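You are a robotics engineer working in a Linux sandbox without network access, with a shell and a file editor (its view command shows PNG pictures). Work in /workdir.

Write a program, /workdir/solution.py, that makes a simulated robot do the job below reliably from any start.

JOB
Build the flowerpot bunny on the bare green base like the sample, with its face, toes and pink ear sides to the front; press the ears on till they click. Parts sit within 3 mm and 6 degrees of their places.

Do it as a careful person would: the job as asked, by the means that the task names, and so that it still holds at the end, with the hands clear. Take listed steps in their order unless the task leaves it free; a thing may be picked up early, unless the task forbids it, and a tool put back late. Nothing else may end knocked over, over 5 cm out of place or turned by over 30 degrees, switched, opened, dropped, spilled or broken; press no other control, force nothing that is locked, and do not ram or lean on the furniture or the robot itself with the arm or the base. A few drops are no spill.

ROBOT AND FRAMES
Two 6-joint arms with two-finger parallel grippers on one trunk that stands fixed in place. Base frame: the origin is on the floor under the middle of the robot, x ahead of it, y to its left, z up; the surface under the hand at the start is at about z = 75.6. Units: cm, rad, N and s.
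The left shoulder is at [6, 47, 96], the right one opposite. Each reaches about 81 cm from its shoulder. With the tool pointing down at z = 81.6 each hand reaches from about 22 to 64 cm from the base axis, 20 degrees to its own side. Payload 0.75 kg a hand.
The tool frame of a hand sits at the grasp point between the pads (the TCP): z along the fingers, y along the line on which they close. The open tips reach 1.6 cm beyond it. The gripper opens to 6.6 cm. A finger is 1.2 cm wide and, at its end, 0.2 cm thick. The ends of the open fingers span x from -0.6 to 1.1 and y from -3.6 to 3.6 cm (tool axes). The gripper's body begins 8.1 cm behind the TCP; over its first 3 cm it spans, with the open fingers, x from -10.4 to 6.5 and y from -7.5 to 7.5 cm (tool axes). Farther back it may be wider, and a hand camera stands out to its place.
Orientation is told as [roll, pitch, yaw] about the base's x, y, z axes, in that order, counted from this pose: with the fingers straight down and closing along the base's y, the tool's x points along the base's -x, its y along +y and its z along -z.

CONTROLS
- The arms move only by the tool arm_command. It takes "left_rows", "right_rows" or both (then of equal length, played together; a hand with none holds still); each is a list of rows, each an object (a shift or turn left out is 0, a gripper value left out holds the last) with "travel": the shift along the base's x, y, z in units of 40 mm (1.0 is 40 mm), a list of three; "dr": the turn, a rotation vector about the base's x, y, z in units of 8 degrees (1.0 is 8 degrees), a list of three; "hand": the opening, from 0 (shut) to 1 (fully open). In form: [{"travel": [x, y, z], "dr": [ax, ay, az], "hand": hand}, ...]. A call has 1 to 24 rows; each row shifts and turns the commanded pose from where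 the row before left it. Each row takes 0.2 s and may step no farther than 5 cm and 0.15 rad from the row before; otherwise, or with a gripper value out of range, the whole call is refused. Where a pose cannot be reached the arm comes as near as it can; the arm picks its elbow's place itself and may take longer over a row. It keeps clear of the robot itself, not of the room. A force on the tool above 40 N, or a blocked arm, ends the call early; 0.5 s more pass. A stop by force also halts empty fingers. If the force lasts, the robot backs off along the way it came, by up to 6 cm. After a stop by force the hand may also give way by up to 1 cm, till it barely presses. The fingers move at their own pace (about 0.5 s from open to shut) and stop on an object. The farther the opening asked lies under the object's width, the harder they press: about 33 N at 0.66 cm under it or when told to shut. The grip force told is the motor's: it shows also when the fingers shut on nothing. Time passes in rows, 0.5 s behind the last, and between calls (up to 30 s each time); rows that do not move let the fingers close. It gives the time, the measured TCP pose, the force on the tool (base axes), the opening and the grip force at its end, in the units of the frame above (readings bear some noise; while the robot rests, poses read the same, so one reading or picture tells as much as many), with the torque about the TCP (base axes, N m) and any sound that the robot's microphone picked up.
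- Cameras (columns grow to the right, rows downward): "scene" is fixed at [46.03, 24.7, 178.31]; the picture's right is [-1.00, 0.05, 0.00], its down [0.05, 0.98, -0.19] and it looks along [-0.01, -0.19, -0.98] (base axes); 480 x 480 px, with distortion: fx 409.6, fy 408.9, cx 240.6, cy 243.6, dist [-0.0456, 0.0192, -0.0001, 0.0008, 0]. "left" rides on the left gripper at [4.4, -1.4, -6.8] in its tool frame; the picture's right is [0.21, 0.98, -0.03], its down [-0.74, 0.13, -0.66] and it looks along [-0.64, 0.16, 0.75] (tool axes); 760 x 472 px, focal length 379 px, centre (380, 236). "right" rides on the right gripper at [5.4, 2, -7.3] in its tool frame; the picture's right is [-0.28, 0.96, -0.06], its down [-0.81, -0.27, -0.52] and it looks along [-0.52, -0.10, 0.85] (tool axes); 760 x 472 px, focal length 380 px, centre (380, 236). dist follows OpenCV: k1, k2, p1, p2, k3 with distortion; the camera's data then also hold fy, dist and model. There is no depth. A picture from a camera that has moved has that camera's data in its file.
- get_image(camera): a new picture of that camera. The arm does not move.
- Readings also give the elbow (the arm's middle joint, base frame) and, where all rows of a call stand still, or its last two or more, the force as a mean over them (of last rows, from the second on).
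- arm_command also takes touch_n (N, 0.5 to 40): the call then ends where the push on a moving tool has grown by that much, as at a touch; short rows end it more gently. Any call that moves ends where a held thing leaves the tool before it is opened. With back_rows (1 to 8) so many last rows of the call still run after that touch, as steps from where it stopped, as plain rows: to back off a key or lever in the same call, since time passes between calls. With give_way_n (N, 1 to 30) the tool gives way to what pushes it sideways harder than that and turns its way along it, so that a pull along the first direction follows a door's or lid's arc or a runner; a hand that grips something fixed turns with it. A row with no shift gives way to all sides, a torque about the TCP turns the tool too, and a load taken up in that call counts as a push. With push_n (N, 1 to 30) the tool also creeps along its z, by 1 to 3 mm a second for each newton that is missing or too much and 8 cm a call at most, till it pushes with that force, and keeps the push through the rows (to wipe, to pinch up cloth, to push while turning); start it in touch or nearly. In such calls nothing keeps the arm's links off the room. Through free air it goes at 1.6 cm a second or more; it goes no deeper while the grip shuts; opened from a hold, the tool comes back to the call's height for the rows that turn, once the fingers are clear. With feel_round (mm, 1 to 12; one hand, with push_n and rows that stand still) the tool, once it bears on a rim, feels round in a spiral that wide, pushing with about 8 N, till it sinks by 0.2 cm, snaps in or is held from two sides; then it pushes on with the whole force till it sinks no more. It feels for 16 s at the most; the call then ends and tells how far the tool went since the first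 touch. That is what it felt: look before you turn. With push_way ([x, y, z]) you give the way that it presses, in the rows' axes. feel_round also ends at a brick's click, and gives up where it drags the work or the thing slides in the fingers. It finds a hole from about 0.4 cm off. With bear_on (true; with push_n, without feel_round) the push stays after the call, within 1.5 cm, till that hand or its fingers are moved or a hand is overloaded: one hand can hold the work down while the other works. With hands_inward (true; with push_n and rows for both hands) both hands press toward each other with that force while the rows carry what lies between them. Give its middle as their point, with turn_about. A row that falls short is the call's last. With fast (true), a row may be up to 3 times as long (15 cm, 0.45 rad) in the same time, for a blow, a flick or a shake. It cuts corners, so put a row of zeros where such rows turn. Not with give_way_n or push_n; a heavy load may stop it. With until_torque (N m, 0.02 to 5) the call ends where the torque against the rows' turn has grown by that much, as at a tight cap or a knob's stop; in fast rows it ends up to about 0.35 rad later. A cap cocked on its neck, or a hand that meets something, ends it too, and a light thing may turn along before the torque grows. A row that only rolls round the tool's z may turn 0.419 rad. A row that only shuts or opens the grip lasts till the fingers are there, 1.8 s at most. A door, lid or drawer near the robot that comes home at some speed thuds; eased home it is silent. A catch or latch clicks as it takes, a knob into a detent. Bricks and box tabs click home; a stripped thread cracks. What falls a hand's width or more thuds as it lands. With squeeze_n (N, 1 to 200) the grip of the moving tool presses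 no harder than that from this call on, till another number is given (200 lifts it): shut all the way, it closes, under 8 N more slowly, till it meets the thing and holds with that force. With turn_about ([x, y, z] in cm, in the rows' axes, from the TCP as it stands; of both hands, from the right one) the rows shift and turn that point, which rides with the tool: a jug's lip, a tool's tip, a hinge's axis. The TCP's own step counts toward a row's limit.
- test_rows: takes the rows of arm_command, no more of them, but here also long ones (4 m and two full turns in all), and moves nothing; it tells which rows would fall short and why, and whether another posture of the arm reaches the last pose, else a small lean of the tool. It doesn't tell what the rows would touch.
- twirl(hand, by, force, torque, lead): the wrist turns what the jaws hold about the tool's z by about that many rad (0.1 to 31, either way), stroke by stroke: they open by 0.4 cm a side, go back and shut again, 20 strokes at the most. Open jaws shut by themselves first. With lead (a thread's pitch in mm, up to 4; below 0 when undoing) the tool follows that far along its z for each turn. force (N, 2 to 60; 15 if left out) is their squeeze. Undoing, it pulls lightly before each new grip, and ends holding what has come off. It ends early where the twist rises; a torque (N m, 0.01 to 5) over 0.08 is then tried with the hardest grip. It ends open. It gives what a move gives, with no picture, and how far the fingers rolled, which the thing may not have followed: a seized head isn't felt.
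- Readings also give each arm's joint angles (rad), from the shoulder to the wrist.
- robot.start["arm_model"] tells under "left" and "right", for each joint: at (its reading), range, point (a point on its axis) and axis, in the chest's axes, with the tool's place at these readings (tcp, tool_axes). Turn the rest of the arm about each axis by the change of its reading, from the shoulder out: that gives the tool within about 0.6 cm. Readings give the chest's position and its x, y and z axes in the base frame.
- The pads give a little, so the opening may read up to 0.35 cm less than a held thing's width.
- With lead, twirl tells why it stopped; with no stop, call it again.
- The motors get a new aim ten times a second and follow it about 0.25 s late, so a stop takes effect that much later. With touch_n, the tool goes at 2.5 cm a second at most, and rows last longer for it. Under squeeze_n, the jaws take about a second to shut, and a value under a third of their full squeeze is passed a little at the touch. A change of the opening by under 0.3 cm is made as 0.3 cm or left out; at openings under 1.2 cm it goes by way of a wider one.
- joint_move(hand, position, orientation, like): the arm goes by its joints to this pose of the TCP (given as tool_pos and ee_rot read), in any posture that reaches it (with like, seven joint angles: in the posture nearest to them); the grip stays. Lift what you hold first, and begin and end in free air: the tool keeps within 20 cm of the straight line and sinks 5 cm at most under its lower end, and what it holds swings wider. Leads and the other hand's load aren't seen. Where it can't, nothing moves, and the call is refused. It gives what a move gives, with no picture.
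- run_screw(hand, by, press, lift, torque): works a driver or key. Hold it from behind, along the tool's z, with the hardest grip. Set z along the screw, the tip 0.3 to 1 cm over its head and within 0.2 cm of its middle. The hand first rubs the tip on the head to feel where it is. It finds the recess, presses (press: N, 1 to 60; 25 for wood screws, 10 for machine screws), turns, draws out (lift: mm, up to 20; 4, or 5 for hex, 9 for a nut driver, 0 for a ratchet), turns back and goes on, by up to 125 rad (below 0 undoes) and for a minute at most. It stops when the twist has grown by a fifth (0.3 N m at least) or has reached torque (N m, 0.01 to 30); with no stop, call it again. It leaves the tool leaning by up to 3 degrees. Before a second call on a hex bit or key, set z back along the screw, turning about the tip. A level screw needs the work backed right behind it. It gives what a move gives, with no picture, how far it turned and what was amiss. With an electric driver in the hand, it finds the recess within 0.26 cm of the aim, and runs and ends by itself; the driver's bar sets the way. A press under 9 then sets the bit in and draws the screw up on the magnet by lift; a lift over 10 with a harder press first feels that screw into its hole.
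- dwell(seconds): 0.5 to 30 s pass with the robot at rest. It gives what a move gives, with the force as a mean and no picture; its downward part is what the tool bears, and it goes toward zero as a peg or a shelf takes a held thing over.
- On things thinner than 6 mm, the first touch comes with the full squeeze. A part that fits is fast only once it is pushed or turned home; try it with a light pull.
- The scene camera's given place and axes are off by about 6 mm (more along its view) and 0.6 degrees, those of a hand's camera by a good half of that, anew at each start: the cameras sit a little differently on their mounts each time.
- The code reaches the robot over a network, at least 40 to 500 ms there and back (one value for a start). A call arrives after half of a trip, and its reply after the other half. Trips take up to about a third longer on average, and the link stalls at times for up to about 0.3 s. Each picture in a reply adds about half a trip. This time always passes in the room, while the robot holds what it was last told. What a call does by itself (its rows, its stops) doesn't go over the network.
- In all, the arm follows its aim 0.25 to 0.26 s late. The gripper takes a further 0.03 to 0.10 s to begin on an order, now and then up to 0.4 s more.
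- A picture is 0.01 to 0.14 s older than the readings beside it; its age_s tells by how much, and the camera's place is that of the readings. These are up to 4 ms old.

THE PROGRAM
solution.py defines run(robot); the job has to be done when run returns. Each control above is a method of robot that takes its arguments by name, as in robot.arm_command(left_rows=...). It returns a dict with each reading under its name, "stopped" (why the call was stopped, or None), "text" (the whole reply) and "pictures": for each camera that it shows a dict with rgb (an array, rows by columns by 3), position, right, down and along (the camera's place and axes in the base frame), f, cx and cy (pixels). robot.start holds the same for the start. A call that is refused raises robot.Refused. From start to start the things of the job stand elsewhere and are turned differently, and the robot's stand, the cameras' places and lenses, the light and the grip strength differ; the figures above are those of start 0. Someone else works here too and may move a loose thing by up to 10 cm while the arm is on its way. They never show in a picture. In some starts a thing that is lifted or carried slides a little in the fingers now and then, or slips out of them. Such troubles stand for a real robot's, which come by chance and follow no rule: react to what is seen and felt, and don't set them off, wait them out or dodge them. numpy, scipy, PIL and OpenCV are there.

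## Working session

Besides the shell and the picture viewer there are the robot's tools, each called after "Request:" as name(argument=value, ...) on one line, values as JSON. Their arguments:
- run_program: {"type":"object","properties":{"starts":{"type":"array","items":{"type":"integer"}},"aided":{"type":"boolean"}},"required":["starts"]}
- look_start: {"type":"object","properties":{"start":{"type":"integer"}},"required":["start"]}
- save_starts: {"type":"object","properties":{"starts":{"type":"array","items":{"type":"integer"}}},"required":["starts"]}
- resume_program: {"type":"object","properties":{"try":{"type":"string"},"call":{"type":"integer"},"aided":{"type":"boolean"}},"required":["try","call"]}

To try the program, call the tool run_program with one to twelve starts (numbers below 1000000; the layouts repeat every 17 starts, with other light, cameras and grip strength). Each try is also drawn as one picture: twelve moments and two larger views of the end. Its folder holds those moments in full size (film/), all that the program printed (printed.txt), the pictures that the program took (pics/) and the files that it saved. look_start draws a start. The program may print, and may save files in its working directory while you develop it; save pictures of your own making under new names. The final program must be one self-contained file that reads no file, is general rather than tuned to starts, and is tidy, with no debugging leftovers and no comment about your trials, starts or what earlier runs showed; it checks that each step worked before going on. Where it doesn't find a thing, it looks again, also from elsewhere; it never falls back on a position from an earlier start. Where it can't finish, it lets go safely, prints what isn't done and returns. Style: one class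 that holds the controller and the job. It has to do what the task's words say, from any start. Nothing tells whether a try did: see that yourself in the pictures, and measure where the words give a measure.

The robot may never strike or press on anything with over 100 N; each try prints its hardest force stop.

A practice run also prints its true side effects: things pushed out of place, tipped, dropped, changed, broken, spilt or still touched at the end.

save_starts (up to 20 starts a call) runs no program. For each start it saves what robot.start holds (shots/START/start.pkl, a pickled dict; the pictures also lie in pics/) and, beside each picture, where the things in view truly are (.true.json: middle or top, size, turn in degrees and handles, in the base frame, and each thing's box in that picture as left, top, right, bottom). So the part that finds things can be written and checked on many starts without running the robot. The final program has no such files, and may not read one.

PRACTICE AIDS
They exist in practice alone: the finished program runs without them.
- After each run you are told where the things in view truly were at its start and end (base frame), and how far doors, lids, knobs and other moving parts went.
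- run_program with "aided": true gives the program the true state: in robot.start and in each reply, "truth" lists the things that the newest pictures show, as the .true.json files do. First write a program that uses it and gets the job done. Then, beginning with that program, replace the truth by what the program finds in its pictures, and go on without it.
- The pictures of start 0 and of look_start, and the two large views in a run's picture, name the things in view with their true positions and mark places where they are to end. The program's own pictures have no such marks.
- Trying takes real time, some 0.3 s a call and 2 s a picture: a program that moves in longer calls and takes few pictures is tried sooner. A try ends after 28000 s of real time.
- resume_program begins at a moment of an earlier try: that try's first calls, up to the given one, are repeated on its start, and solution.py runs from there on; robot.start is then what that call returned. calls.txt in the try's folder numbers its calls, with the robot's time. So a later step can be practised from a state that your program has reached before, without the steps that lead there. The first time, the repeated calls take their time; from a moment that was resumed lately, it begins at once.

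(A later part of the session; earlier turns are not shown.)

```bash
cd /workdir && cat src/n_seeing.py src/o_survey.py
```

```text
    # ------------------------------------------------------------ seeing

    def view_of(self, arm, picture):
        reading = joints_for(arm.plain, camera_pose(picture) @ inverse(arm.bracket))
        view = Record(arm=arm, rgb=np.ascontiguousarray(picture["rgb"], np.uint8), focal=picture["f"],
                      centre=np.array([picture["cx"], picture["cy"]]) - 0.5, reading=reading, rims={},
                      stances=[(a, reading if a is arm else a.q - a.error[:6], a.width) for a in self.arms])
        return self.register(view)

    def register(self, view):
        """Works out from the calibration where the camera and the hands stood for a view."""
        view.camera = camera_at(view.arm, view.reading, view.arm.error)
        view.tools = {a.name: tool_at(a, q + a.error[:6]) for a, q, _ in view.stances}
        view.blockers = [b for a, q, width in view.stances for b in arm_blockers(a, q + a.error[:6], width)]
        view.free = free_pixels(view)
        return view

    def snap(self, arm):
        return self.view_of(arm, self.robot.get_image(camera=arm.name)["pictures"][arm.name])

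    def place_of(self, thing, view=None):
        """A thing's pose in the room; that of a held thing is kept relative to the tool."""
        if thing.hand is None:
            return thing.pose
        return (view.tools[thing.hand.name] if view else thing.hand.tool) @ thing.pose

    def solid(self, thing, view=None):
        return SHAPES[thing.kind], self.place_of(thing, view) @ np.diag([self.scale] * 3 + [1])

    def trace(self, view, thing, reach):
        """A thing's outline in a view with the edges found near it, or None where it is out of sight."""
        shape, pose = self.solid(thing, view)
        if (abs(project(view, pose[:3, 3]) - view.centre) > view.centre + 500).any():
            return None
        others = [(*self.solid(other, view), 0.0) for other in self.things if other is not thing]
        line = outline(view, shape, pose, view.blockers + others)
        if len(line.points) < 6:
            return None
        line.offsets, line.worth, line.polarity = edges_near(view, line, reach)
        slope, local = line.slope @ pose[:3, :3] / self.scale, (line.points - pose[:3, 3]) @ pose[:3, :3] / self.scale
        line.by_pose, line.by_scale = np.c_[slope, np.cross(local, slope)], (local * slope).sum(1)
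        line.by_camera = -np.c_[line.slope, np.cross(line.points - view.camera[:3, 3], line.slope)]
        line.thing = thing
        return line

    def fit(self, views, moves, reaches=(8, 3), calibration=None, slack=0.0):
        """Fits things to views. Each move (things, pivot, spreads) lets some things move together.

        With calibration, a square root of the covariance of the arms' errors, these and the
        things' common scale are fitted too. The slack is how far the last view's camera may stand
        from its reading. Returns the outlines with how well each point is met.
        """
        things = list({id(thing): thing for group, _, _ in moves for thing in group}.values())
        ways = [np.hstack([leeway(self.place_of(thing), pivot, spreads) * any(t is thing for t in group)
                           for group, pivot, spreads in moves]) for thing in things]
        own = 6 * len(moves) + 3
        shared = own + (0 if calibration is None else 1 + 2 * ERRORS)
        total = np.zeros(shared + 7 * len(views))
        views = [Record(**vars(view)) for view in views]
        lines = []
        for reach in reaches:
            lines, blocks = [], []
            for index, view in enumerate(views):
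                mine = slice(shared + 7 * index, shared + 7 * index + 7)
                steady = camera_at(view.arm, view.reading, view.arm.error + 1e-5 * np.eye(ERRORS + 1, ERRORS))
                give = slack * (view is views[-1])
                view.camera = shift(give * total[own - 3:own]) @ nudge(steady[-1], total[mine][:6] * VIEW_NOISE[:6])
                for thing, way in zip(things, ways):
                    line = self.trace(view, thing, reach)
                    if line:
                        block = np.zeros((len(line.points), len(total)))
                        block[:, :own] = np.c_[line.by_pose @ way, give * line.by_camera[:, :3]]
                        block[:, mine] = np.c_[line.by_camera, line.polarity[:, 0]] * VIEW_NOISE
                        if calibration is not None:
                            block[:, own] = SIZE_SPREAD * line.by_scale
                            block[:, own + 1:shared] = (line.by_camera @ step_between(steady[-1], steady[:-1]).T / 1e-5
                                                        @ np.split(calibration, 2)[int(view.arm.side < 0)])
                        line.offsets -= block[:, mine][:, 6:] * total[mine][6]
                        line.view = index
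                        line.block, line.v = block, view  # DEV
                        lines.append(line)
                        blocks.append(block)
            if not lines:
                break
            design = np.vstack(blocks)
            offsets, worth = np.vstack([a.offsets for a in lines]), np.vstack([a.worth for a in lines])
            step = np.zeros(len(total))
            if reach > 4:
                some = slice(None, None, 1 + len(design) // 900)
                trials = self.random.normal(size=(40, own)) * np.linspace(0, 1.2, 40)[:, None]
                widths = np.geomspace(np.tile([reach / 2, reach / 4], 20), 0.8, 10)
                step[:own] = settle(design[some, :own], offsets[some], worth[some], total[:own], trials, widths)[0]
            widths = np.geomspace(min(reach / 2, 1.5), 0.7, 5)
            step, match, _ = settle(design, offsets, worth, total, step[None], widths)
            for line, met in zip(lines, np.split(match.max(1), np.cumsum([len(a.points) for a in lines]))):
                line.met = met
            total += step
            for thing, way in zip(things, ways):
                thing.pose = thing.pose @ nudge(np.eye(4), way @ step[:own - 3])
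            if calibration is not None:
                self.scale *= 1 + SIZE_SPREAD * step[own]
                amend(self.arms, calibration @ step[own + 1:shared])
        self.total = total  # DEV
        return lines

    def refit(self, thing, views, move, slack=0.0):
        """Fits a thing near its believed pose, or farther off where that is clearly better; move takes a doubt."""
        before, trials = thing.pose, []
        for doubt, reaches, handicap in SEARCHES:
            self.put(thing, before)
            lines = self.fit(views, [move(doubt)], reaches, slack=slack)
            count = sum(line.rim.sum() for line in lines) + 100
            trials.append((evidence(lines) / count - handicap, thing.pose, lines))
        _, pose, lines = max(trials, key=lambda trial: trial[0])
        self.put(thing, pose)
        return lines

    def paint_shown(self, thing, views):
        """How clearly the views show a thing's front paint where its pose puts it; below 0 where it is missing."""
        if thing.kind not in MARKS:
            return 0
        colour, facing, painted, plain = MARKS[thing.kind]
        contrast, shares = tint(colour) - tint(WHITE), []
        for view, pair in itertools.product(views, zip(painted, plain)):
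            pose, eye = self.solid(thing, view)[1], view.camera[:3, 3]
            points = carry(pose, pair)
            pixels = project(view, points)
            others = [(*self.solid(other, view), 0.1) for other in self.things if other is not thing]
            if (unit(eye - points[0]) @ pose[:3, :3] @ facing > 0.25 and (abs(pixels - view.centre) < view.centre).all()
                    and not hidden(eye, points, view.blockers + others).any()):
                tints = [tint(cv2.getRectSubPix(view.rgb, (1, 1), tuple(at))[0, 0] * view.arm.balance) for at in pixels]
                shares.append((tints[0] - tints[1]) @ contrast / (contrast @ contrast))
        self.total = shares  # DEV
        return np.clip(np.divide(shares, 0.2) - 1, -1, 1).sum()

    def best_views(self, views, point, count):
        """The views that show a point from nearest."""
        def shows(view):
            column, row = project(view, point).astype(int)
            return 15 < column < view.free.shape[1] - 15 and 15 < row < len(view.free) - 15 and view.free[row, column]
        return sorted(filter(shows, views), key=lambda view: norm(view.camera[:3, 3] - point))[:count]

    def middle_of(self, thing):
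        points = SHAPES[thing.kind].hulls[0].points if thing.kind in ("base", "sample") else SHAPES[thing.kind].points
        return carry(self.place_of(thing), (points.min(0) + points.max(0)) / 2 * self.scale)

    def group(self, thing):
        """A thing with the parts that sit on it."""
        riders = {"base": PINCHES, "head": ["ear"]}.get(thing.kind, [])
        return [thing] + sorted((t for t in self.things if t.seat is not None and t.kind in riders), key=lambda t: t.seat)

    def put(self, thing, pose):
        change = pose @ inverse(thing.pose)
        for member in self.group(thing):
            member.pose = frame((change @ member.pose)[:3, :3].T, carry(change, member.pose[:3, 3]))

    def sliding(self, thing, spread, swing, rise=0.03, tilt=0.003):
        swing *= thing.kind != "pot" or abs(thing.pose[2, 2]) < 0.7
        return self.group(thing), shift(self.middle_of(thing)), [spread, spread, rise, tilt, tilt, swing]

    def face(self, thing, views, *give):
        """Tries the turns that leave a thing's outline alike, and keeps the best."""
        poses, trials = thing.pose @ about(Z, np.linspace(0, 2 * np.pi, LOOKALIKES[thing.kind], endpoint=False)), []
        if thing.kind == "ear" and thing.pose[2, 2] < 0.7:
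            poses = np.vstack([poses, poses @ shift(SHAPES["ear"].points.max() * self.scale * Z) @ about(X, np.pi)])
        views = self.best_views(views, self.middle_of(thing), len(views))
        for pose in poses:
            self.put(thing, pose)
            lines = self.fit(views[:8], [self.sliding(thing, 0.1, 0.15, *give)], (4, 3))
            trials.append((evidence(lines) + 4 * self.paint_shown(thing, views), thing.pose, lines))
        _, pose, lines = max(trials, key=lambda trial: trial[0])
        self.put(thing, pose)
        return lines

    def room_at(self, points, ignored=None):
        """How far points lie outside the known things."""
        depths = [depth_outside(SHAPES[t.kind], carry(np.linalg.inv(self.solid(t)[1]), points))
                  for t in self.things if t is not ignored]
        return np.min([*depths, np.full(points.shape[:-1], 99)], 0)

    def nearest(self, point):
        """The thing, of those that no hand holds, that comes closest to a point."""
        return min((thing for thing in self.things if thing.hand is None), default=None,
                   key=lambda thing: depth_outside(SHAPES[thing.kind], carry(inverse(thing.pose), point) / self.scale))

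    def likely_poses(self, kind, views, starts, low, high):
        """Shifted copies of the start poses, within an area, whose outlines the views show best."""
        counts = np.ceil(np.subtract(high, low) / TILE).astype(int)
        size = np.subtract(high, low) / counts
        found = []
        for index in np.ndindex(*counts):
            tile = np.r_[low + size * index + size / 2, 0]
            near = self.best_views(views, tile + (self.table + 2) * Z, 6)
            if not near:
                continue
            cell = min(0.4, norm(near[len(near) // 2].camera[:3, 3] - tile - self.table * Z) / 90)
            spans = [np.arange(-side / 2, side / 2, cell) for side in size]
            offsets = grid(*spans, [0])
            for start in starts:
                shape, pose = self.solid(Record(kind=kind, pose=shift(tile) @ start, hand=None))
                score = sum(rim_match(view, shape, pose, offsets) for view in near) / (len(near) + 0.5)
                sheet = score.reshape(len(spans[0]), -1)
                peaks = np.flatnonzero(sheet == ndimage.maximum_filter(sheet, 7))
                found += [(score[i], tile + offsets[i], start) for i in peaks]
        tried = []
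        for score, place, start in sorted(found, key=lambda entry: -entry[0])[:600]:
            thing = Record(kind=kind, pose=shift(place) @ start, hand=None, seat=None, goal=None, clicked=False, failures=0)
            thing.score = score  # DEV
            middle = self.middle_of(thing)
            if sum(norm(middle - other) < 1.5 for other in tried) < 2 and self.room_at(middle) > 0.25:
                tried.append(middle)
                yield thing

    def find(self, kind, views, starts, area, wanted=1, give=(0.1, 0.003)):
        """Adds the things of a kind that the views bear out, none of them inside a thing already known."""
        trials = []
        for thing in itertools.islice(self.likely_poses(kind, views, starts, *area), 40):
            if len(trials) >= 6 and sum(merit > 0.45 for merit, _ in trials) >= 2 * wanted - 1:
                break
            near = self.best_views(views, self.middle_of(thing), 8)
            if len(near) >= 2:
                trials.append((support(self.fit(near, [self.sliding(thing, 0.3, 0.2, *give)], (8, 4))), thing))
        found = []
        for merit, thing in sorted(trials, key=lambda trial: -trial[0]):
            if len(found) < wanted and merit > 0.2 and self.room_at(self.middle_of(thing)) > 0.25:
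                lines = self.face(thing, views, *give)
                thing.merit, thing.evidence = support(lines), evidence(lines)
                if thing.merit > 0.25:
                    found.append(thing)
                    self.things.append(thing)
        print('find', kind, ['%.2f/%.2f' % (t.merit, t.score) for t in found], 'others', ['%.2f/%.2f' % (m, t.score) for m, t in trials if self.room_at(self.middle_of(t)) > .25][:6])  # DEV
        return found

    def guesses(self, kind, views, area, height):
        """For each way that a kind may lie, the likeliest further thing within an area; the best comes first."""
        found = []
        for rank, starts in enumerate(self.lying(kind, height)):
            if self.find(kind, views, starts, area, 1, (0.3, 0.08) if rank else (0.1, 0.003)):
                found.append((self.things[-1].evidence * (0.9 if rank else 1), self.things.pop()))
        return [thing for _, thing in sorted(found, key=lambda entry: -entry[0])]

    def close_views(self, point, thing=None):
        """Slanting views of a point from several sides, taken with the free hands."""
        views = []
        for arm in self.arms:
            for way in [] if arm.load else about(Z, self.random.uniform(0, 2) + np.arange(3) * 2.1)[:, :3, 0]:
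                q = self.viewpoint(arm, [(point, thing)], [self.other(arm).q], 2 * way, 7)
                if q is not None and self.route(arm, q)[0] < 10:
                    self.travel(arm, q)
                    views.append(self.snap(arm))
            if not arm.load:
                self.travel(arm, REST)
        return views

    def seek(self, kind, views, area):
        """A further thing of a kind on the table, whichever way it lies, if a closer look bears it out."""
        tried = []
        for guess in self.guesses(kind, views, area, self.table):
            middle = self.middle_of(guess)
            if len(tried) < 2 and all(norm(middle - other) > 2 for other in tried):
                tried.append(middle)
                self.things.append(guess)
                close = self.close_views(middle, guess) + self.best_views(views, middle, 2)
                self.things.pop()
                for thing in self.guesses(kind, close, (middle[:2] - 2.5, middle[:2] + 2.5), self.table)[:1]:
                    if thing.merit > SURE:
                        return thing
        return None

    def missing(self, kind):
        return sum(k == kind for k, _ in SEATS) - sum(t.kind == kind for t in self.things)

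    def complete(self, views):
        """Looks for the parts that are not accounted for: for ears on their holder first, for all on the table."""
        for holder in [t for t in self.things if t.kind == "holder" and self.missing("ear")]:
            corners = carry(self.solid(holder)[1], SHAPES["holder"].points)
            zone, top = (corners.min(0)[:2] - 0.5, corners.max(0)[:2] + 0.5), corners[:, 2].max()
            close = self.close_views(self.middle_of(holder) + 3 * Z) + views
            self.find("ear", close, self.lying("ear", top)[0], zone, self.missing("ear"))
            if self.missing("ear"):
                self.things += [ear for ear in self.guesses("ear", close, zone, top)[:1] if ear.merit > SURE + 0.05]
        for kind, _ in SEATS:
            if self.missing(kind):
                self.things += filter(None, [self.seek(kind, views, AREA)])

    def review(self, views):
        """Checks every thing against new views, and looks for those that are gone, first near by."""
        lost = []
        for thing in self.things:
            near = self.best_views(views, self.middle_of(thing), 6)
            if thing.hand is None and thing.seat is None and len(near) >= 2:
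                before = thing.pose
                lines = self.fit(near, [self.sliding(thing, 0.3, 0.1, 0.1, 0.01)], (8, 4, 3))
                print('  review', thing.kind, '%.2f/%.2f' % (support(lines, thing), thing.merit), step_between(before, thing.pose).round(2))  # DEV
                if refuted(lines, thing, 0.6 * thing.merit):
                    self.put(thing, before)
                    lost.append(thing)
                    if thing.kind == "base":
                        self.recover_place(lost.pop(), views)
                elif thing.kind in MARKS:
                    self.face(thing, views)
        for part in self.group(self.things[0])[:0:-1]:
            near = self.best_views(views, self.middle_of(part), 6)
            if len(near) >= 2 and self.is_free(part) and not self.sits_well(part, near):
                part.seat = None
                if refuted(self.fit(near, [self.sliding(part, 0.1, 0.1)], (3,)), part, 0.5 * part.merit):
                    lost.append(part)
        self.things = [t for t in self.things if all(t is not thing for thing in lost)]
        for thing in lost:
            if thing.kind != "ear":
                self.recover_place(thing, views)
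        self.complete(views)

    def recover_place(self, thing, views):
        """Finds a thing again near the place that it has left; unless it is the base, it is forgotten if that fails."""
        group, centre = self.group(thing), self.middle_of(thing)[:2]
        area = AREA if thing.kind == "base" else (centre - 14, centre + 14)
        self.things = [t for t in self.things if all(t is not member for member in group)]
        if thing.kind in PINCHES:
            found = self.seek(thing.kind, views, area)
        else:
            found = next(iter(self.guesses(thing.kind, views, area, self.table)), None)
        if found or thing.kind == "base":
            self.things = sorted(self.things + group, key=lambda t: t.kind != "base")
        if found:
            self.put(thing, found.pose)
            thing.merit = support(self.face(thing, views), thing) if len(group) > 1 else found.merit
            print('FOUND', thing.kind, thing.merit.round(2), self.middle_of(thing).round(1), thing.pose[:3, 2].round(2))  # DEV

    def seat_camera(self, arm, views):
        """Finds how a camera sits on its bracket from the fingers, which stay sharp in the mean of its pictures."""
        arm.balance = white_balance(views)
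        view = Record(**vars(views[0]))
        view.rgb, view.blockers = np.mean([view.rgb for view in views], 0).astype(np.uint8), []
        jaws = Record(kind="jaws", pose=np.eye(4), hand=arm)
        l = self.fit([view], [([jaws], view.camera, [0.3] * 3 + [0.002] * 3)], (70, 40, 15, 5, 3))
        arm.error[6:12] = step_between(arm.bracket, inverse(jaws.pose) @ nudge(arm.bracket, arm.error[6:12]))
        print('jaws', round(support(l), 2), arm.error[6:12].round(3))  # DEV

    def take_stock(self, views):
        """Calibrates the arms on the survey's views and finds the things in them."""
        self.things, self.scale = [], 1.0
        for arm in self.arms:
            self.seat_camera(arm, [view for view in views if view.arm is arm])
        self.table, self.tabletop, self.doubt = calibrate(self.arms, [self.register(view) for view in views], self.table)
        self.scale = 1.02
        for view in views:
            self.register(view)
        for kinds, rise in ((["base"], 0.3), (["sample", "holder", "head", "pot", "ruff", "carrot", "paw"], 0.1)):
            for kind in kinds:
                self.find(kind, views, self.lying(kind, self.table)[0], AREA, 1 + (kind == "paw"), (rise, 0.003))
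            if not self.things:
                raise Setback("the bare base is not in sight")
            self.level(views)
        self.things = [t for t in self.things if t.merit > SURE or t.kind not in PINCHES]
        self.bare = self.bare_spots(views)

    def bare_spots(self, views):
        """Spots between the things where the table shows nothing else, as (x, y, distance from all that is odd)."""
        spans = [np.arange(a, b, 0.5) for a, b in zip(*AREA)]
        cells = grid(*spans, [self.table])
        tints = []
        for view in views:
            seen = np.where(view.free[..., None], tint(cv2.blur(view.rgb, (5, 5)) * view.arm.balance), np.nan)
            tints.append(cv2.remap(seen, np.float32(project(view, cells)).reshape(len(spans[0]), -1, 2), None,
                                   cv2.INTER_NEAREST, borderValue=[np.nan] * 3).reshape(-1, 3))
        tints = np.ma.median(np.ma.masked_invalid(tints), 0).filled(9)
        corners = np.vstack([self.tabletop, *[carry(self.solid(t)[1], SHAPES[t.kind].points)[:, :2] for t in self.things]])
        inset = -(np.c_[cells[:, :2], np.ones(len(cells))] @ ConvexHull(corners).equations.T).max(1)
        open_table = self.room_at(cells) > 2.5
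        odd = open_table & (norm(tints - np.median(tints[open_table & (inset > 0)], 0)) > 0.17)
        clear = np.minimum(0.5 * ndimage.distance_transform_edt(~odd.reshape(len(spans[0]), -1)).ravel(), inset + 1)
        self.chart = tints.reshape(len(spans[0]), -1, 3), clear.reshape(len(spans[0]), -1)  # DEV
        return np.c_[cells[:, :2], clear][clear > 4.5]

    def lying(self, kind, height):
        """For each way that a kind may lie, its poses over the origin."""
        return [shift(height * Z) @ about(Z, np.radians(range(0, 360, 15) if rank else YAWS[kind]))
                @ resting(kind, rest, self.scale) for rank, rest in enumerate(RESTS[kind])]

    def level(self, views):
        """Refines calibration, scale and table height with all things resting on one level table."""
        for reaches in ((4, 4, 3), (3, 2)):
            for thing in self.things:
                thing.pose[2, 3] = self.lying(thing.kind, self.table)[0][0, 2, 3]
            moves = [self.sliding(t, 0.2, 0.05, *((0.05, 0.01) if t.kind == "carrot" else (0, 0))) for t in self.things]
            self.fit(views, moves + [(self.things, np.eye(4), 0.3 * np.eye(6)[2])], reaches, self.doubt)
            self.table = self.things[0].pose[2, 3]
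        for view in views:
            self.register(view)
```

```bash
cd /workdir && cat src/p_planning.py
```

```text
    # ------------------------------------------------------------ planning

    def other(self, arm):
        return self.arms[arm is self.arms[0]]

    def cramp(self, poses, balls, ignored):
        """The cost of balls that ride on each of some poses coming close to the table or to the things on it."""
        centres = carry(poses, balls[:, :3])
        gaps = np.minimum(centres[..., 2] - self.table, (centres[..., ::2] - TRUNK).max(-1))
        wary = self.missing("ear") and not (ignored and ignored.kind == "ear")
        for thing in self.things:
            if thing.hand is None and thing is not ignored:
                shape = SHAPES["room for ears" if thing.kind == "holder" and wary else thing.kind]
                local = carry(inverse(thing.pose), centres) / self.scale
                near = (np.maximum(shape.points.min(0) - local, local - shape.points.max(0)).max(-1)
                        < balls[:, 3] + balls[:, 4])
                gaps[near] = np.minimum(gaps[near], self.scale * depth_outside(shape, local[near]))
        risky = np.maximum(self.table + CLUTTER - centres[..., 2], centres[..., 0] - AREA[1][0]) + balls[:, 3]
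        return crowding(gaps - balls[:, 3], balls[:, 4]) + 0.15 * (risky * (balls[:, 4] >= 1.5)).max(-1, initial=0)

    def clash(self, arm, q, other_q):
        """The cost of an arm's postures coming close to the other arm, or its forearm to the things."""
        def spine(owner, angles):
            elbow, tool = links(owner, angles)
            return np.concatenate([carry(tool, HAND_SPINE), carry(elbow, np.outer([8, 16, 24], Z))], -2)
        gaps = norm(spine(arm, q)[..., None, :] - spine(self.other(arm), other_q)).min(-1)
        return crowding(gaps - 9, 4.0) + self.cramp(links(arm, q)[0], FOREARM_BALLS, None)

    def grip_cost(self, arm, tools, widths, thing, play=1.0):
        """The cost of holding a thing at each of some tool poses, across some widths, and of opening by some play."""
        upright, level = -tools[..., 2, 2], abs(tools[..., 2, 1])
        cost = np.where((upright > 0.1) & (level < 0.2), 0.6 * (1 - upright) + 3 * level, np.inf)
        able = np.isfinite(cost)
        cost[able] += strain(joints_for(arm, tools[able]))
        for width, extra in grid(np.unique(widths), np.unique(play)):
            able = np.isfinite(cost) & (widths == width) & (play == extra)
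            cost[able] += self.cramp(tools[able], hand_balls(arm, width + extra, *[width] * int(width < THIN)), thing)
            cost[able] += self.cramp(links(arm, joints_for(arm, tools[able]))[0], FOREARM_BALLS, thing)
            cost[able] += 0.3 * strain(joints_for(arm, shift(5 * Z) @ tools[able]))
        return cost

    def seat_poses(self, seat):
        """The poses that a thing may have in its seat."""
        kind = SEATS[seat][0]
        return self.seat_pose(seat) @ about(Z, np.radians(range(0, 360, 15 if kind in ROUND_KINDS else 360)))

    def stopovers(self, thing, rests):
        """Poses on bare spots of the table where a thing can be put down for a new grip."""
        room = self.room_at(np.c_[self.bare[:, :2], np.full(len(self.bare), self.table + 0.7)], thing)
        spots = []
        for index in np.argsort(-np.minimum(room, 7) - 0.1 * self.bare[:, 2]):
            if room[index] > 4 and all(norm(self.bare[index, :2] - spot) > 7 for spot in spots):
                spots.append(self.bare[index, :2])
        rests = [resting(thing.kind, rest, self.scale) for rest in rests]
        places = shift(np.c_[np.reshape(spots[:12], (-1, 2)), np.full(len(spots[:12]), self.table)])
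        return (places[:, None, None] @ about(Z, np.radians(range(0, 360, 15)))[:, None] @ rests).reshape(-1, 4, 4)

    def plan(self, thing, seat):
        """The cheapest first grip on a thing's way to its seat, and what remains to pay from each later pose."""
        grips, widths, drawbacks = grips_for(thing.kind, self.scale)
        drawbacks = drawbacks + self.random.uniform(0, 0.3 * thing.failures, len(grips))
        goals = self.seat_poses(seat)
        toppled = self.place_of(thing)[2, :3] @ turn(RESTS[thing.kind][0])[2, :3] < 0.9
        poses = np.vstack([goals, self.stopovers(thing, RESTS[thing.kind][:3 if toppled or thing.hand else 1])])
        final = (np.arange(len(poses)) < len(goals))[:, None]
        costs = np.hstack([[self.grip_cost(arm, poses[some, None] @ grips, widths, thing, np.where(final[some], 0.5, 1.0))
                            for arm in self.arms] for some in np.array_split(range(len(poses)), 1 + len(poses) // 50)])
        costs = (costs + drawbacks) * np.where(final, 2, 1)
        left = np.where(final[:, 0], 0, np.inf)
        for _ in range(4):
            onward = (costs + left[:, None]).min(1, keepdims=True)
            left = np.minimum(left, (costs + onward).min((0, 2)) + REGRIP)
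        tools, detours = approaches(thing.kind, self.place_of(thing), grips)
        total = [self.grip_cost(arm, tools, widths, thing) for arm in self.arms] + onward + drawbacks + detours
        side, tweak, grip = np.unravel_index(total.argmin(), total.shape)
        return Record(thing=thing, arm=self.arms[side], tool=tools[tweak, grip], grip=grips[grip], width=widths[grip],
                      cost=total.min(), poses=poses, left=left)

    def viewpoint(self, arm, marks, other_q, front, gap=2.5):
        """Joint angles from which a camera sees some marks (point, thing) well, and from another side than its mate.

        The other arm will take the postures other_q. The longer the vector front, the more a look along it is liked.
        """
        count, target = 3000, np.mean([point for point, _ in marks], 0)
        swing, dip, roll, distance, right, down = self.random.uniform(
            [-np.pi, 0.3, -np.pi, 14, -0.45, -0.3], [np.pi, 1.12, np.pi, 34, 0.45, 0.15], (count, 6)).T
        cameras = (shift(target) @ about(Z, swing) @ about(Y, np.pi - dip) @ shift(-np.outer(distance, Z))
                   @ about(Z, roll) @ turn(np.c_[down, -right, 0 * down]))
        tools = cameras @ inverse(nudge(arm.bracket, arm.error[6:12]))
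        q = joints_for(arm, tools)
        mate = self.other(arm)
        sights = np.broadcast_arrays(cameras[:, :3, 3] - target, (tool_at(mate, other_q[0]) @ mate.bracket)[:3, 3] - target)
        known = sum((np.eye(3) - unit(s)[:, None] * unit(s)[..., None]) / np.maximum(norm(s), 15)[:, None, None] ** 2
                    for s in sights) + np.diag([1e-5, 1e-5, 1.5e-3])
        cost = np.sqrt(np.linalg.inv(known).trace(axis1=1, axis2=2)) / 15 + 0.2 * strain(q) + 0.05 * norm(q - arm.q)
        cost -= np.maximum(unit(sights[0]) @ front, -0.7 * unit(sights[0]) @ front)
        best = np.argsort(cost)[:250]
        cost = cost[best] + self.cramp(tools[best], self.travel_balls(arm, gap), None)
        cost += np.max([self.clash(arm, q[best], angles) for angles in other_q], 0)
        rival, stage = arm_blockers(mate, other_q[0], mate.width), Record(tools={mate.name: tool_at(mate, other_q[0])})
        least, choice = 50, None
        for price, index in sorted(zip(cost, best)):
            if price < least:
                for point, owner in marks:
                    blockers = [(*self.solid(t, stage), 0.1) for t in self.things if t is not owner]
                    blockers += rival + arm_blockers(arm, q[index], arm.width)[:2]
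                    price += 3 * hidden(cameras[index, :3, 3], point + CLOUD, blockers).mean() / len(marks)
                least, choice = min((least, choice), (price, index), key=lambda pair: pair[0])
        if choice is None:
            return None
        print('  viewpoint %.2f dist %.0f dip %.0f front %.2f' % (least, distance[choice], np.degrees(dip[choice]), unit(sights[0][choice]) @ unit(front)))  # DEV
        return q[choice]

    def travel_balls(self, arm, gap, width=None):
        """The balls of a hand and of what it holds, each wishing for a wide gap."""
        balls = hand_balls(arm, width or arm.width)
        if arm.load:
            points = np.vstack([hull.points[::1 + len(hull.points) // 30] for hull in SHAPES[arm.load.kind].hulls])
            balls = np.vstack([balls, np.c_[carry(arm.load.pose, points * self.scale), np.zeros((len(points), 2))]])
        return np.c_[balls[:, :4], np.full(len(balls), gap)]

    def above(self, arm, tool, least, width=None):
        """A tool pose raised, by some least height, till the hand and its load are in the open."""
        heights = least + np.arange(0, 10, 0.5)
        tools = shift(np.outer(heights, Z)) @ tool
        cost = self.cramp(tools, self.travel_balls(arm, 1.6, width), None) + 0.05 * heights
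        return tools[np.argmin(cost + np.minimum(0.1 * strain(joints_for(arm, tools)), 1e3))]

    def route(self, arm, goal):
        """The cheapest of some ways through joint space, as its cost and its corners."""
        lift, balls = np.array([0, -1, 0.3, 0, 0.3, 0]), self.travel_balls(arm, 2.5)
        ways = [[]] + [[arm.q + h * lift, goal + h * lift] for h in (0.08, 0.16, 0.26, 0.38, 0.5)]
        ways += [[arm.q + h * lift, (arm.q + goal + REST) / 3 + 0.3 * lift + self.random.normal(0, 0.2, 6), goal + h * lift]
                 for h in np.linspace(0, 0.4, 12)]
        priced = []
        for way in ways:
            corners = np.array([arm.q, *way, goal])
            q = np.vstack([joint_steps(arm, a, b, 1.5) for a, b in zip(corners, corners[1:])])
            tight = self.cramp(tool_at(arm, q), balls, None) + self.clash(arm, q, self.other(arm).q)
            priced.append((0.04 * len(q) + tight.sum() + 100 * np.isinf(strain(corners[2:-2])).sum(), corners))
            if tight.sum() < 0.2:
                break
        return min(priced, key=lambda pair: pair[0])

    def travel(self, arm, goal):
        """Takes an arm to some joint angles, clear of all that is known; the other arm makes way if it must."""
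        cost, corners = self.route(arm, goal)
        if cost > 30 and norm(self.other(arm).q - REST) > 0.2 and goal is not REST:
            self.travel(self.other(arm), REST)
            cost, corners = self.route(arm, goal)
        print('  travel', arm.name, 'cost %.1f' % cost, len(corners), goal.round(2))  # DEV
        if cost > 100:
            raise Setback(f"the {arm.name} arm has no free way")
        self.follow(arm, [*np.vstack([joint_steps(arm, a, b, 2.5) for a, b in zip(corners, corners[1:])]), goal])
        self.land(arm)
```

```bash
cd /workdir && cat src/r_job.py
```

```text
    # ------------------------------------------------------------ checking the work

    def seated(self, kind):
        return next((part for part in self.things if part.kind == kind and part.seat is not None), None)

    def seat_pose(self, seat):
        """Where a part belongs: an ear on the head as that stands, any other part on the base."""
        kind, place = SEATS[seat]
        head = self.seated("head")
        if kind == "ear" and head:
            return head.pose @ shift((place - SEATS[head.seat][1]) * self.scale)
        return self.things[0].pose @ shift(np.multiply(place, self.scale))

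    def twist(self, part):
        return yaw_of(inverse(self.seat_pose(part.seat)) @ part.pose)

    def skew(self, part):
        """The turn that is to be taken out of a part for it and its ears, if any, to face the front best."""
        twists = [0] + [self.twist(ear) for ear in self.group(part)[1:]]
        return self.twist(part) + (min(twists) + max(twists)) / 2

    def home(self, part):
        return self.seat_pose(part.seat) @ about(Z, self.twist(part))

    def is_free(self, part):
        """Whether a seated part could be taken off again."""
        return not part.clicked and (part.kind in ("paw", "carrot", "ear") or part is self.group(self.things[0])[-1])

    def on_base(self, seat, doubt=1.0):
        """Centres the parts in their seats; returns the moves of the whole work and of each part within its play."""
        work = self.group(self.things[0])
        for part in work[1:]:
            self.put(part, self.home(part))
        whole = work, self.seat_pose(seat), doubt * np.array([0.2, 0.2, 0.1, 0.003, 0.003, 0.02])
        return [whole] + [self.sliding(part, *(LOOSE if part.kind in ("head", "ruff") else SNUG)) for part in work[1:]]

    def in_hand(self, arm, doubt):
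        """The move of a part in the fingers; one that they hold by its flat faces can only slide between them."""
        skew = 0.001 if arm.load.width < THIN else 0.03
        return [arm.load], arm.tool @ shift(PINCH), doubt * np.array([0.15, 0.06, 0.15, skew, 0.07, skew])

    def confirm(self, arm, thing, spread):
        """Sharpens the pose of a thing, which has to be about where it is thought to be."""
        view, before = self.snap(arm), thing.pose
        lines = self.refit(thing, [view], lambda doubt: self.sliding(thing, spread * doubt, 0.05 * doubt, 0.07, 0.01))
        self.show('confirm', lines, thing)  # DEV
        stayed = norm(thing.pose[:3, 3] - before[:3, 3]) < 0.3
        if refuted(lines, thing, 0.2 if stayed and thing.kind == "ear" else 0.3):
            self.put(thing, before)
            raise Setback(f"the {thing.kind} is not where it was")
        self.check_front(thing, [view])

    def check_front(self, thing, views):
        """Makes sure that a thing does not face the other way than it is thought to."""
        believed, before = self.paint_shown(thing, views), thing.pose
        thing.pose = before @ about(Z, np.pi)
        print('  front', round(believed, 1), round(self.paint_shown(thing, views), 1))  # DEV
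        if thing.kind != "paw" and self.paint_shown(thing, views) > believed + 1.4:
            raise Setback(f"the {thing.kind} faces the other way")
        thing.pose = before

    def check_hold(self, arm, *watchers):
        """Finds how a part sits in the fingers, in which it may have slid; returns the views that showed it."""
        views = [self.snap(eye) for eye in (arm, *watchers)]
        if not self.holds(arm):
            raise Setback(f"the {arm.load.kind} has slipped out of the fingers")
        lines = (  # DEV
        self.refit(arm.load, views, lambda doubt: self.in_hand(arm, doubt), SLACK * len(watchers))
        ); self.show('held', lines, arm.load)  # DEV
        return views

    def holds(self, arm):
        return arm.load and arm.width > arm.load.width / 2 and arm.squeeze > 3

    def sits_well(self, part, views):
        """Fits a seated part freely and tells whether it is home; the carrot alone can come to lean in its hole."""
        lean, limit = (0.06, 0.04) if part.kind == "carrot" else (0.02, 0.1)
        spreads = np.array([0.1, 0.1, 0.2, lean, lean, 0.05])
        lines = self.refit(part, views, lambda doubt: (self.group(part), part.pose, doubt * spreads))
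        miss = step_between(self.home(part), part.pose)
        print('  sits', part.kind, '%.2f' % support(lines, part), miss[:5].round(2), 'twist %.1f' % np.degrees(self.twist(part)))  # DEV
        return not refuted(lines, part, 0.18) and norm(miss[:3]) < 0.3 and norm(miss[3:]) < limit

    def inspect(self, seat, parts):
        """Measures with both cameras how the work stands, and makes sure that some parts sit in their places."""
        views = [self.snap(arm) for arm in self.arms]
        lines = self.fit(views, self.on_base(seat), (12, 5, 3, 3), slack=SLACK)
        self.show('seated', lines, parts[0])  # DEV
        if refuted(lines, self.things[0], 0.2):
            raise Setback("the base is not where it was")
        for part in parts:
            before = part.pose
            if not self.sits_well(part, views) and self.is_free(part):
                raise Setback(f"the {part.kind} does not sit in its place")
            self.put(part, before)

    # ------------------------------------------------------------ handling the parts

    def grasp(self, plan):
        """Shuts a hand on a thing; returns the pose that the thing then has relative to the tool."""
        arm, thing = plan.arm, plan.thing
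        whole = thing if thing.seat is None else self.things[0]
        approach = inverse(thing.pose) @ plan.tool
        top = carry(self.solid(thing)[1], SHAPES[thing.kind].points)[:, 2].max()
        clear = top - carry(plan.tool, PINCH)[2] + 1.2
        self.travel(arm, joints_for(arm, self.above(arm, plan.tool, clear + 2)))
        self.confirm(arm, whole, 0.3)
        self.set_fingers(arm, plan.width + 1.0)
        self.creep(arm, shift(clear * Z) @ thing.pose @ approach, 0.15)
        self.confirm(arm, whole, 0.1)
        self.creep(arm, shift(0.5 * Z) @ thing.pose @ approach)
        self.glide(arm, thing.pose @ approach)
        print('  at', (arm.tool - thing.pose @ approach)[:3, 3].round(2))  # DEV
        self.set_fingers(arm, 0, squeeze_n=40 if thing.kind == "ear" else 20)
        print('  width', arm.width, plan.width)  # DEV
        if abs(arm.width - plan.width) > 0.55:
            self.set_fingers(arm, max(arm.width, plan.width) + 1.0)
            raise Setback(f"the grip on the {thing.kind} missed")
        slip = carry(inverse(arm.tool) @ thing.pose @ approach, PINCH) - PINCH
        return shift(slip * [1, 0, 1]) @ inverse(plan.grip)

    def pick(self, plan):
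        arm, thing = plan.arm, plan.thing
        thing.pose, thing.hand, thing.width, arm.load = self.grasp(plan), arm, arm.width, thing
        self.glide(arm, self.above(arm, arm.tool, 3))
        self.check_hold(arm)

    def release(self, arm):
        """Opens a hand as far as the things beside it allow, and takes it away."""
        if arm.load:
            arm.load.pose, arm.load.hand, arm.load = self.place_of(arm.load), None, None
        between = self.nearest(carry(arm.tool, PINCH))
        self.set_fingers(arm, min(arm.width + np.array([0.5, 0.7, 1.0, 1.4]),
                                  key=lambda width: self.cramp(arm.tool, hand_balls(arm, width), between) - width))
        print('  released', between and between.kind, arm.width)  # DEV
        self.glide(arm, self.above(arm, arm.tool, 4, OPEN))
        self.land(arm)
        self.set_fingers(arm, OPEN)

    def put_down(self, arm, pose):
        thing = arm.load
        self.travel(arm, joints_for(arm, self.above(arm, pose @ inverse(thing.pose), 3)))
        self.check_hold(arm)
        self.creep(arm, shift(0.7 * Z) @ pose @ inverse(thing.pose), 0.2)
        self.glide(arm, shift(-0.2 * Z) @ pose @ inverse(thing.pose), 0.4)
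        print('  at', (self.place_of(thing) - pose)[:3, 3].round(2))  # DEV
        self.release(arm)
        thing.pose = pose
        self.confirm(arm, thing, 0.4)

    def lay_aside(self, arm):
        """Puts what a hand holds on the table, on whichever side is handiest."""
        poses = self.stopovers(arm.load, RESTS[arm.load.kind][:3])
        costs = self.grip_cost(arm, poses @ inverse(arm.load.pose), arm.load.width, arm.load) - 2 * poses[:, 2, 2]
        if costs.min(initial=np.inf) > 200:
            raise Setback(f"there is no place to put the {arm.load.kind} down")
        self.put_down(arm, poses[costs.argmin()])

    # ------------------------------------------------------------ seating the parts

    def over(self, arm, height):
        """The tool pose that holds a part some height above the seat that it is bound for."""
        return shift(height * Z) @ self.seat_pose(arm.load.goal) @ arm.load.spin @ inverse(arm.load.pose)

    def mouth(self, arm):
        """The point, on the tool, at which a held part's hole or pin begins to fit closely."""
        clear, entry = ENTRIES[arm.load.kind]
        return carry(arm.load.pose, (clear - entry) * self.scale * Z)

    def offset(self, arm):
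        return carry(arm.tool, self.mouth(arm)) - carry(self.over(arm, 0), self.mouth(arm))

    def watch(self, watcher, marks, other_tools, frontal):
        """Brings a camera to where it will see some marks past the other hand, and checks the base from there."""
        other_q = joints_for(self.other(watcher), np.array(other_tools))
        q = self.viewpoint(watcher, marks, other_q, -frontal * self.things[0].pose[:3, 1])
        if q is None:
            raise Setback(f"the {watcher.name} camera has no view of the work")
        self.travel(watcher, q)
        self.confirm(watcher, self.things[0], 0.2)

    def sight(self, arm, doubt):
        """Measures a held part against the work with both cameras; returns their views."""
        before = self.offset(arm)  # DEV
        views = self.check_hold(arm, self.other(arm))
        lines = self.fit(views, [self.in_hand(arm, doubt), *self.on_base(arm.load.goal, doubt)], (12, 5, 3, 3), slack=SLACK)
        self.show('sight', lines, arm.load)  # DEV
        print('  offset', before.round(2), self.offset(arm).round(2), np.degrees(step_between(self.over(arm, 0), arm.tool)[3:]).round(1))  # DEV
        for subject in (self.things[0], arm.load):
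            if refuted(lines, subject, 0.2):
                raise Setback(f"the {subject.kind} is not where it should be")
        return views

    def thread(self, arm):
        """Starts a held part on its peg or in its hole while the other hand's camera watches."""
        part = arm.load
        clear, entry = np.multiply(ENTRIES[part.kind], self.scale)
        peg = carry(self.seat_pose(part.goal), clear * Z)
        self.watch(self.other(arm), [(peg, self.nearest(peg)), (peg + 2 * Z, part)],
                   [self.over(arm, height) for height in (clear + 1.5, 0, clear + 5)],
                   {"ear": 2.5, "head": 1.5}.get(part.kind, 0))
        self.travel(arm, joints_for(arm, self.above(arm, self.over(arm, clear), 3)))
        self.check_hold(arm)
        self.creep(arm, self.over(arm, clear + 1.5), 0.2)
        self.check_front(part, self.sight(arm, 1.0))
        for radius in np.linspace(0.17, 0.3, 6) - 0.05 * (part.kind == "ear"):
            self.creep(arm, self.over(arm, entry + 0.5), 0.15, self.mouth(arm))
            self.sight(arm, 0.7)
            self.creep(arm, self.over(arm, entry + 0.3), 0.08, self.mouth(arm))
            self.wiggle(arm, self.over(arm, entry - 0.7), 0.8, radius)
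            print('  down', (self.offset(arm) - entry * Z).round(2), self.reply[arm.name + '_contact_force'])  # DEV
            if self.offset(arm)[2] < entry - 0.4:
                return
            self.sight(arm, 0.5)  # DEV
            self.glide(arm, shift(0.8 * Z) @ arm.tool)
        raise Setback(f"the {part.kind} does not go on")

    def click_on(self, arm):
        """Swivels the head by its peg into line with a held ear, and presses ever harder till the ear clicks."""
        ear, q, aside, force = arm.load, arm.q, np.zeros(3), 0
        for attempt in range(16):
            self.sight(arm, 0.5)
            twist = yaw_of(inverse(self.seat_pose(ear.goal)) @ self.place_of(ear))
            if abs(twist) < (0.04 if force else 0.02) + 0.002 * attempt:
                force += 2
            elif force:
                force = 0
            else:
                lever = self.seat_pose(ear.goal)[:3, 3] - self.seated("head").pose[:3, 3]
                aside = aside + np.cross(Z, lever) * np.clip(0.7 * twist + 0.012 * np.sign(twist), -0.08, 0.08)
            if force > 4 or ear.clicked:
                break
            self.bear(arm, q, self.mouth(arm), force, aside)
        for force in (7, 10, 13, 16, 20, 24, 28):
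            if not ear.clicked and self.offset(arm)[2] > -0.45:
                self.bear(arm, q, self.mouth(arm), force, aside)
        self.bear(arm, arm.q, PINCH, 0, 0 * aside)

    def is_fast(self, arm):
        """Pulls lightly at a held ear and tells whether the head comes along."""
        head, low = self.seated("head"), arm.tool
        self.glide(arm, shift(0.5 * Z) @ low)
        self.sits_well(head, self.check_hold(arm, self.other(arm)))
        fast = step_between(self.home(head), head.pose)[2] > 0.15 > self.offset(arm)[2]
        print('  PULL', step_between(self.home(head), head.pose).round(2), self.offset(arm).round(2))  # DEV
        self.glide(arm, low)
        self.put(head, self.home(head))
        return fast

    def leave_seated(self, arm):
        part = arm.load
        print('  home', self.offset(arm).round(2), self.reply[arm.name + '_contact_force'])  # DEV
        part.pose, part.seat, part.hand, arm.load = self.seat_pose(part.goal) @ part.spin, part.goal, None, None
        self.release(arm)
        self.inspect(part.seat, [part])

    def insert(self, arm, seat, pose):
        arm.load.goal, arm.load.spin = seat, inverse(self.seat_pose(seat)) @ pose
        self.thread(arm)
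        if arm.load.kind == "ear":
            self.click_on(arm)
        else:
            depth = -0.08 if arm.load.kind == "carrot" else 0.4
            self.wiggle(arm, self.over(arm, -depth), self.offset(arm)[2] + depth, 0.08)
        self.leave_seated(arm)

    def take_in_seat(self, part):
        """Shuts a hand, with room to straighten it, on a seated part; returns the arm and the part's pose on its tool."""
        grips, widths, drawbacks = grips_for(part.kind, self.scale)
        tools = part.pose @ about(Z, [0, np.clip(-self.skew(part), -0.7, 0.7)])[:, None] @ grips
        costs = [self.grip_cost(arm, tools, widths, part).sum(0) for arm in self.arms] + drawbacks
        side, grip = np.unravel_index((costs + self.random.uniform(0, 0.2, costs.shape)).argmin(), costs.shape)
        print('PLAN in seat', part.kind, np.degrees(self.twist(part)).round(1), costs[side, grip].round(2))  # DEV
        if costs[side, grip] > 50:
            raise Setback(f"no hand gets at the {part.kind} in its seat")
        plan = Record(arm=self.arms[side], thing=part, tool=tools[0, grip], grip=grips[grip], width=widths[grip])
        marks = [(point, part) for point in carry(self.solid(part)[1], MARKS[part.kind][2])]
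        self.watch(self.other(plan.arm), marks, [*tools[:, grip], shift(8 * Z) @ plan.tool], 2.5)
        return plan.arm, self.grasp(plan)

    def press_again(self, ear):
        """Presses an ear once more with a new grip; since a click can go unheard, a silent one is tried by a pull."""
        arm, ear.pose = self.take_in_seat(ear)
        ear.seat, ear.hand, ear.width, arm.load = None, arm, arm.width, ear
        self.click_on(arm)
        ear.clicked = ear.clicked or self.is_fast(arm)
        self.leave_seated(arm)
        if not ear.clicked:
            raise Setback("the ear does not click")

    def true_up(self, head):
        """Takes the head where it sits and turns its face to the front."""
        arm, _ = self.take_in_seat(head)
        for limit in (0.7, 0.1, 0.1):
            self.inspect(head.seat, [head])
            if abs(self.skew(head)) > 0.015:
                hold = inverse(arm.tool) @ head.pose
                self.glide(arm, head.pose @ about(Z, np.clip(-self.skew(head), -limit, limit)) @ inverse(hold))
                self.put(head, arm.tool @ hold)
        self.release(arm)
        self.inspect(head.seat, [head])

    # ------------------------------------------------------------ the job

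    def survey(self):
        """Postures from which a hand's camera overlooks the table, a little different each time."""
        return [*SURVEY + self.random.uniform(-0.05, 0.05, SURVEY.shape) * [1, 0.4, 0.4, 1, 1, 2], REST]

    def first_look(self):
        views = []
        for arm in self.arms:
            self.follow(arm, list(joint_steps(arm, arm.q, REST, 3.5)))
        for arm in self.arms:
            for q in self.survey():
                self.follow(arm, [*joint_steps(arm, arm.q, q, 3.5), q])
                self.land(arm)
                views.append(self.snap(arm))
        self.take_stock(views)
        self.complete(views)

    def back_off(self):
        for arm in self.arms:
            if arm.load and arm.load.clicked:
                self.leave_seated(arm)
            elif self.holds(arm):
                self.glide(arm, self.above(arm, arm.tool, 2))
            elif arm.load or arm.width < OPEN - 0.3 or arm.tool[2, 3] < self.table + 20:
                self.release(arm)

    def look_again(self):
        """Backs the hands off and surveys the table anew with those that are free."""
        self.back_off()
        free, views = [arm for arm in self.arms if not arm.load], []
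        for arm in free:
            self.travel(arm, REST)
        for arm in free:
            for q in self.survey():
                if self.route(arm, q)[0] < 10:
                    self.travel(arm, q)
                    views.append(self.snap(arm))
        self.review(views)

    def last_look(self):
        """Checks the finished bunny from the front."""
        parts = self.group(self.things[0])[1:]
        for arm in self.arms:
            self.watch(arm, [(self.middle_of(part), part) for part in parts], [self.other(arm).tool], 2.5)
        self.inspect(self.seated("ruff").seat, parts)

    def advance(self, seat):
        """Takes a part one leg of its way: into its seat, or to a bare spot for a better grip."""
        kind = SEATS[seat][0]
        loose = [arm.load for arm in self.arms if arm.load] or [t for t in self.things if t.kind == kind and t.seat is None]
        if not loose:
            raise Setback(f"no loose {kind} is in sight")
        if loose[0].kind != kind:
            return self.lay_aside(loose[0].hand)
        plan = min((self.plan(thing, seat) for thing in loose), key=lambda plan: plan.cost)
        thing = plan.thing
        print('PLAN', seat, kind, plan.arm.name, round(plan.cost, 2))  # DEV
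        thing.failures += 1
        if not thing.hand:
            if plan.cost > (50 if thing.failures < 3 else 170):
                raise Setback(f"no grip gets the {kind} to its seat")
            self.pick(plan)
        final = plan.left == 0
        costs = self.grip_cost(thing.hand, plan.poses @ inverse(thing.pose), thing.width, thing, np.where(final, 0.5, 1.0))
        costs = costs * np.where(final, 2, 1) + plan.left + 20 * final * (thing.failures % 4 == 0)
        if costs.min() > 100:
            self.lay_aside(thing.hand)
        elif final[costs.argmin()]:
            self.insert(thing.hand, seat, plan.poses[costs.argmin()])
        else:
            self.put_down(thing.hand, plan.poses[costs.argmin()])
        thing.failures -= thing.failures % 4 > 0

    def empty_seats(self):
        return [seat for seat in range(len(SEATS)) if all(t.seat != seat for t in self.things)]

    def head_askew(self):
        head = self.seated("head")
        return head and abs(self.skew(head)) > (0.2 if self.empty_seats() else 0.04)

    def loose_ears(self):
        return [t for t in self.things if t.kind == "ear" and t.seat is not None and not t.clicked]

    def step(self):
        """Does the next thing that the bunny needs; returns whether it stands finished."""
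        hands_free = not any(arm.load for arm in self.arms)
        if not self.things:
            self.first_look()
        elif self.loose_ears() and hands_free:
            self.press_again(self.loose_ears()[0])
        elif self.head_askew() and hands_free:
            self.true_up(self.seated("head"))
        elif self.empty_seats():
            self.advance(self.empty_seats()[0])
        else:
            self.last_look()
            return not self.head_askew()
        return False

    def wind_up(self):
        """Puts down whatever is held, takes the hands away and tells what is not done."""
        for _ in range(4):
            try:
                self.back_off()
                for arm in self.arms:
                    if arm.load:
                        self.lay_aside(arm)
                    self.travel(arm, REST)
                break
            except (Setback, self.robot.Refused) as setback:
                print(f"Setback: {setback}")
        undone = [f"the {SEATS[seat][0]} is not in its seat" for seat in self.empty_seats()]
        undone += ["an ear has not clicked"] * len(self.loose_ears()) + ["the head is askew"] * bool(self.head_askew())
        print("Not done: " + "; ".join(undone) if undone else "The bunny is built.")

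    def work(self):
        unsure, setbacks = False, 0
        for _ in range(MOST_STEPS):
            self.checkpoint()  # DEV
            try:
                if unsure and self.things:
                    self.look_again()
                elif self.step():
                    break
                unsure = False
            except (Setback, self.robot.Refused) as setback:
                print(f"Setback: {setback}")
                unsure, setbacks = True, setbacks + 1
                if setbacks > MOST_SETBACKS:
                    break
        self.wind_up()


def run(robot):
    BunnyBuilder(robot).work()
```

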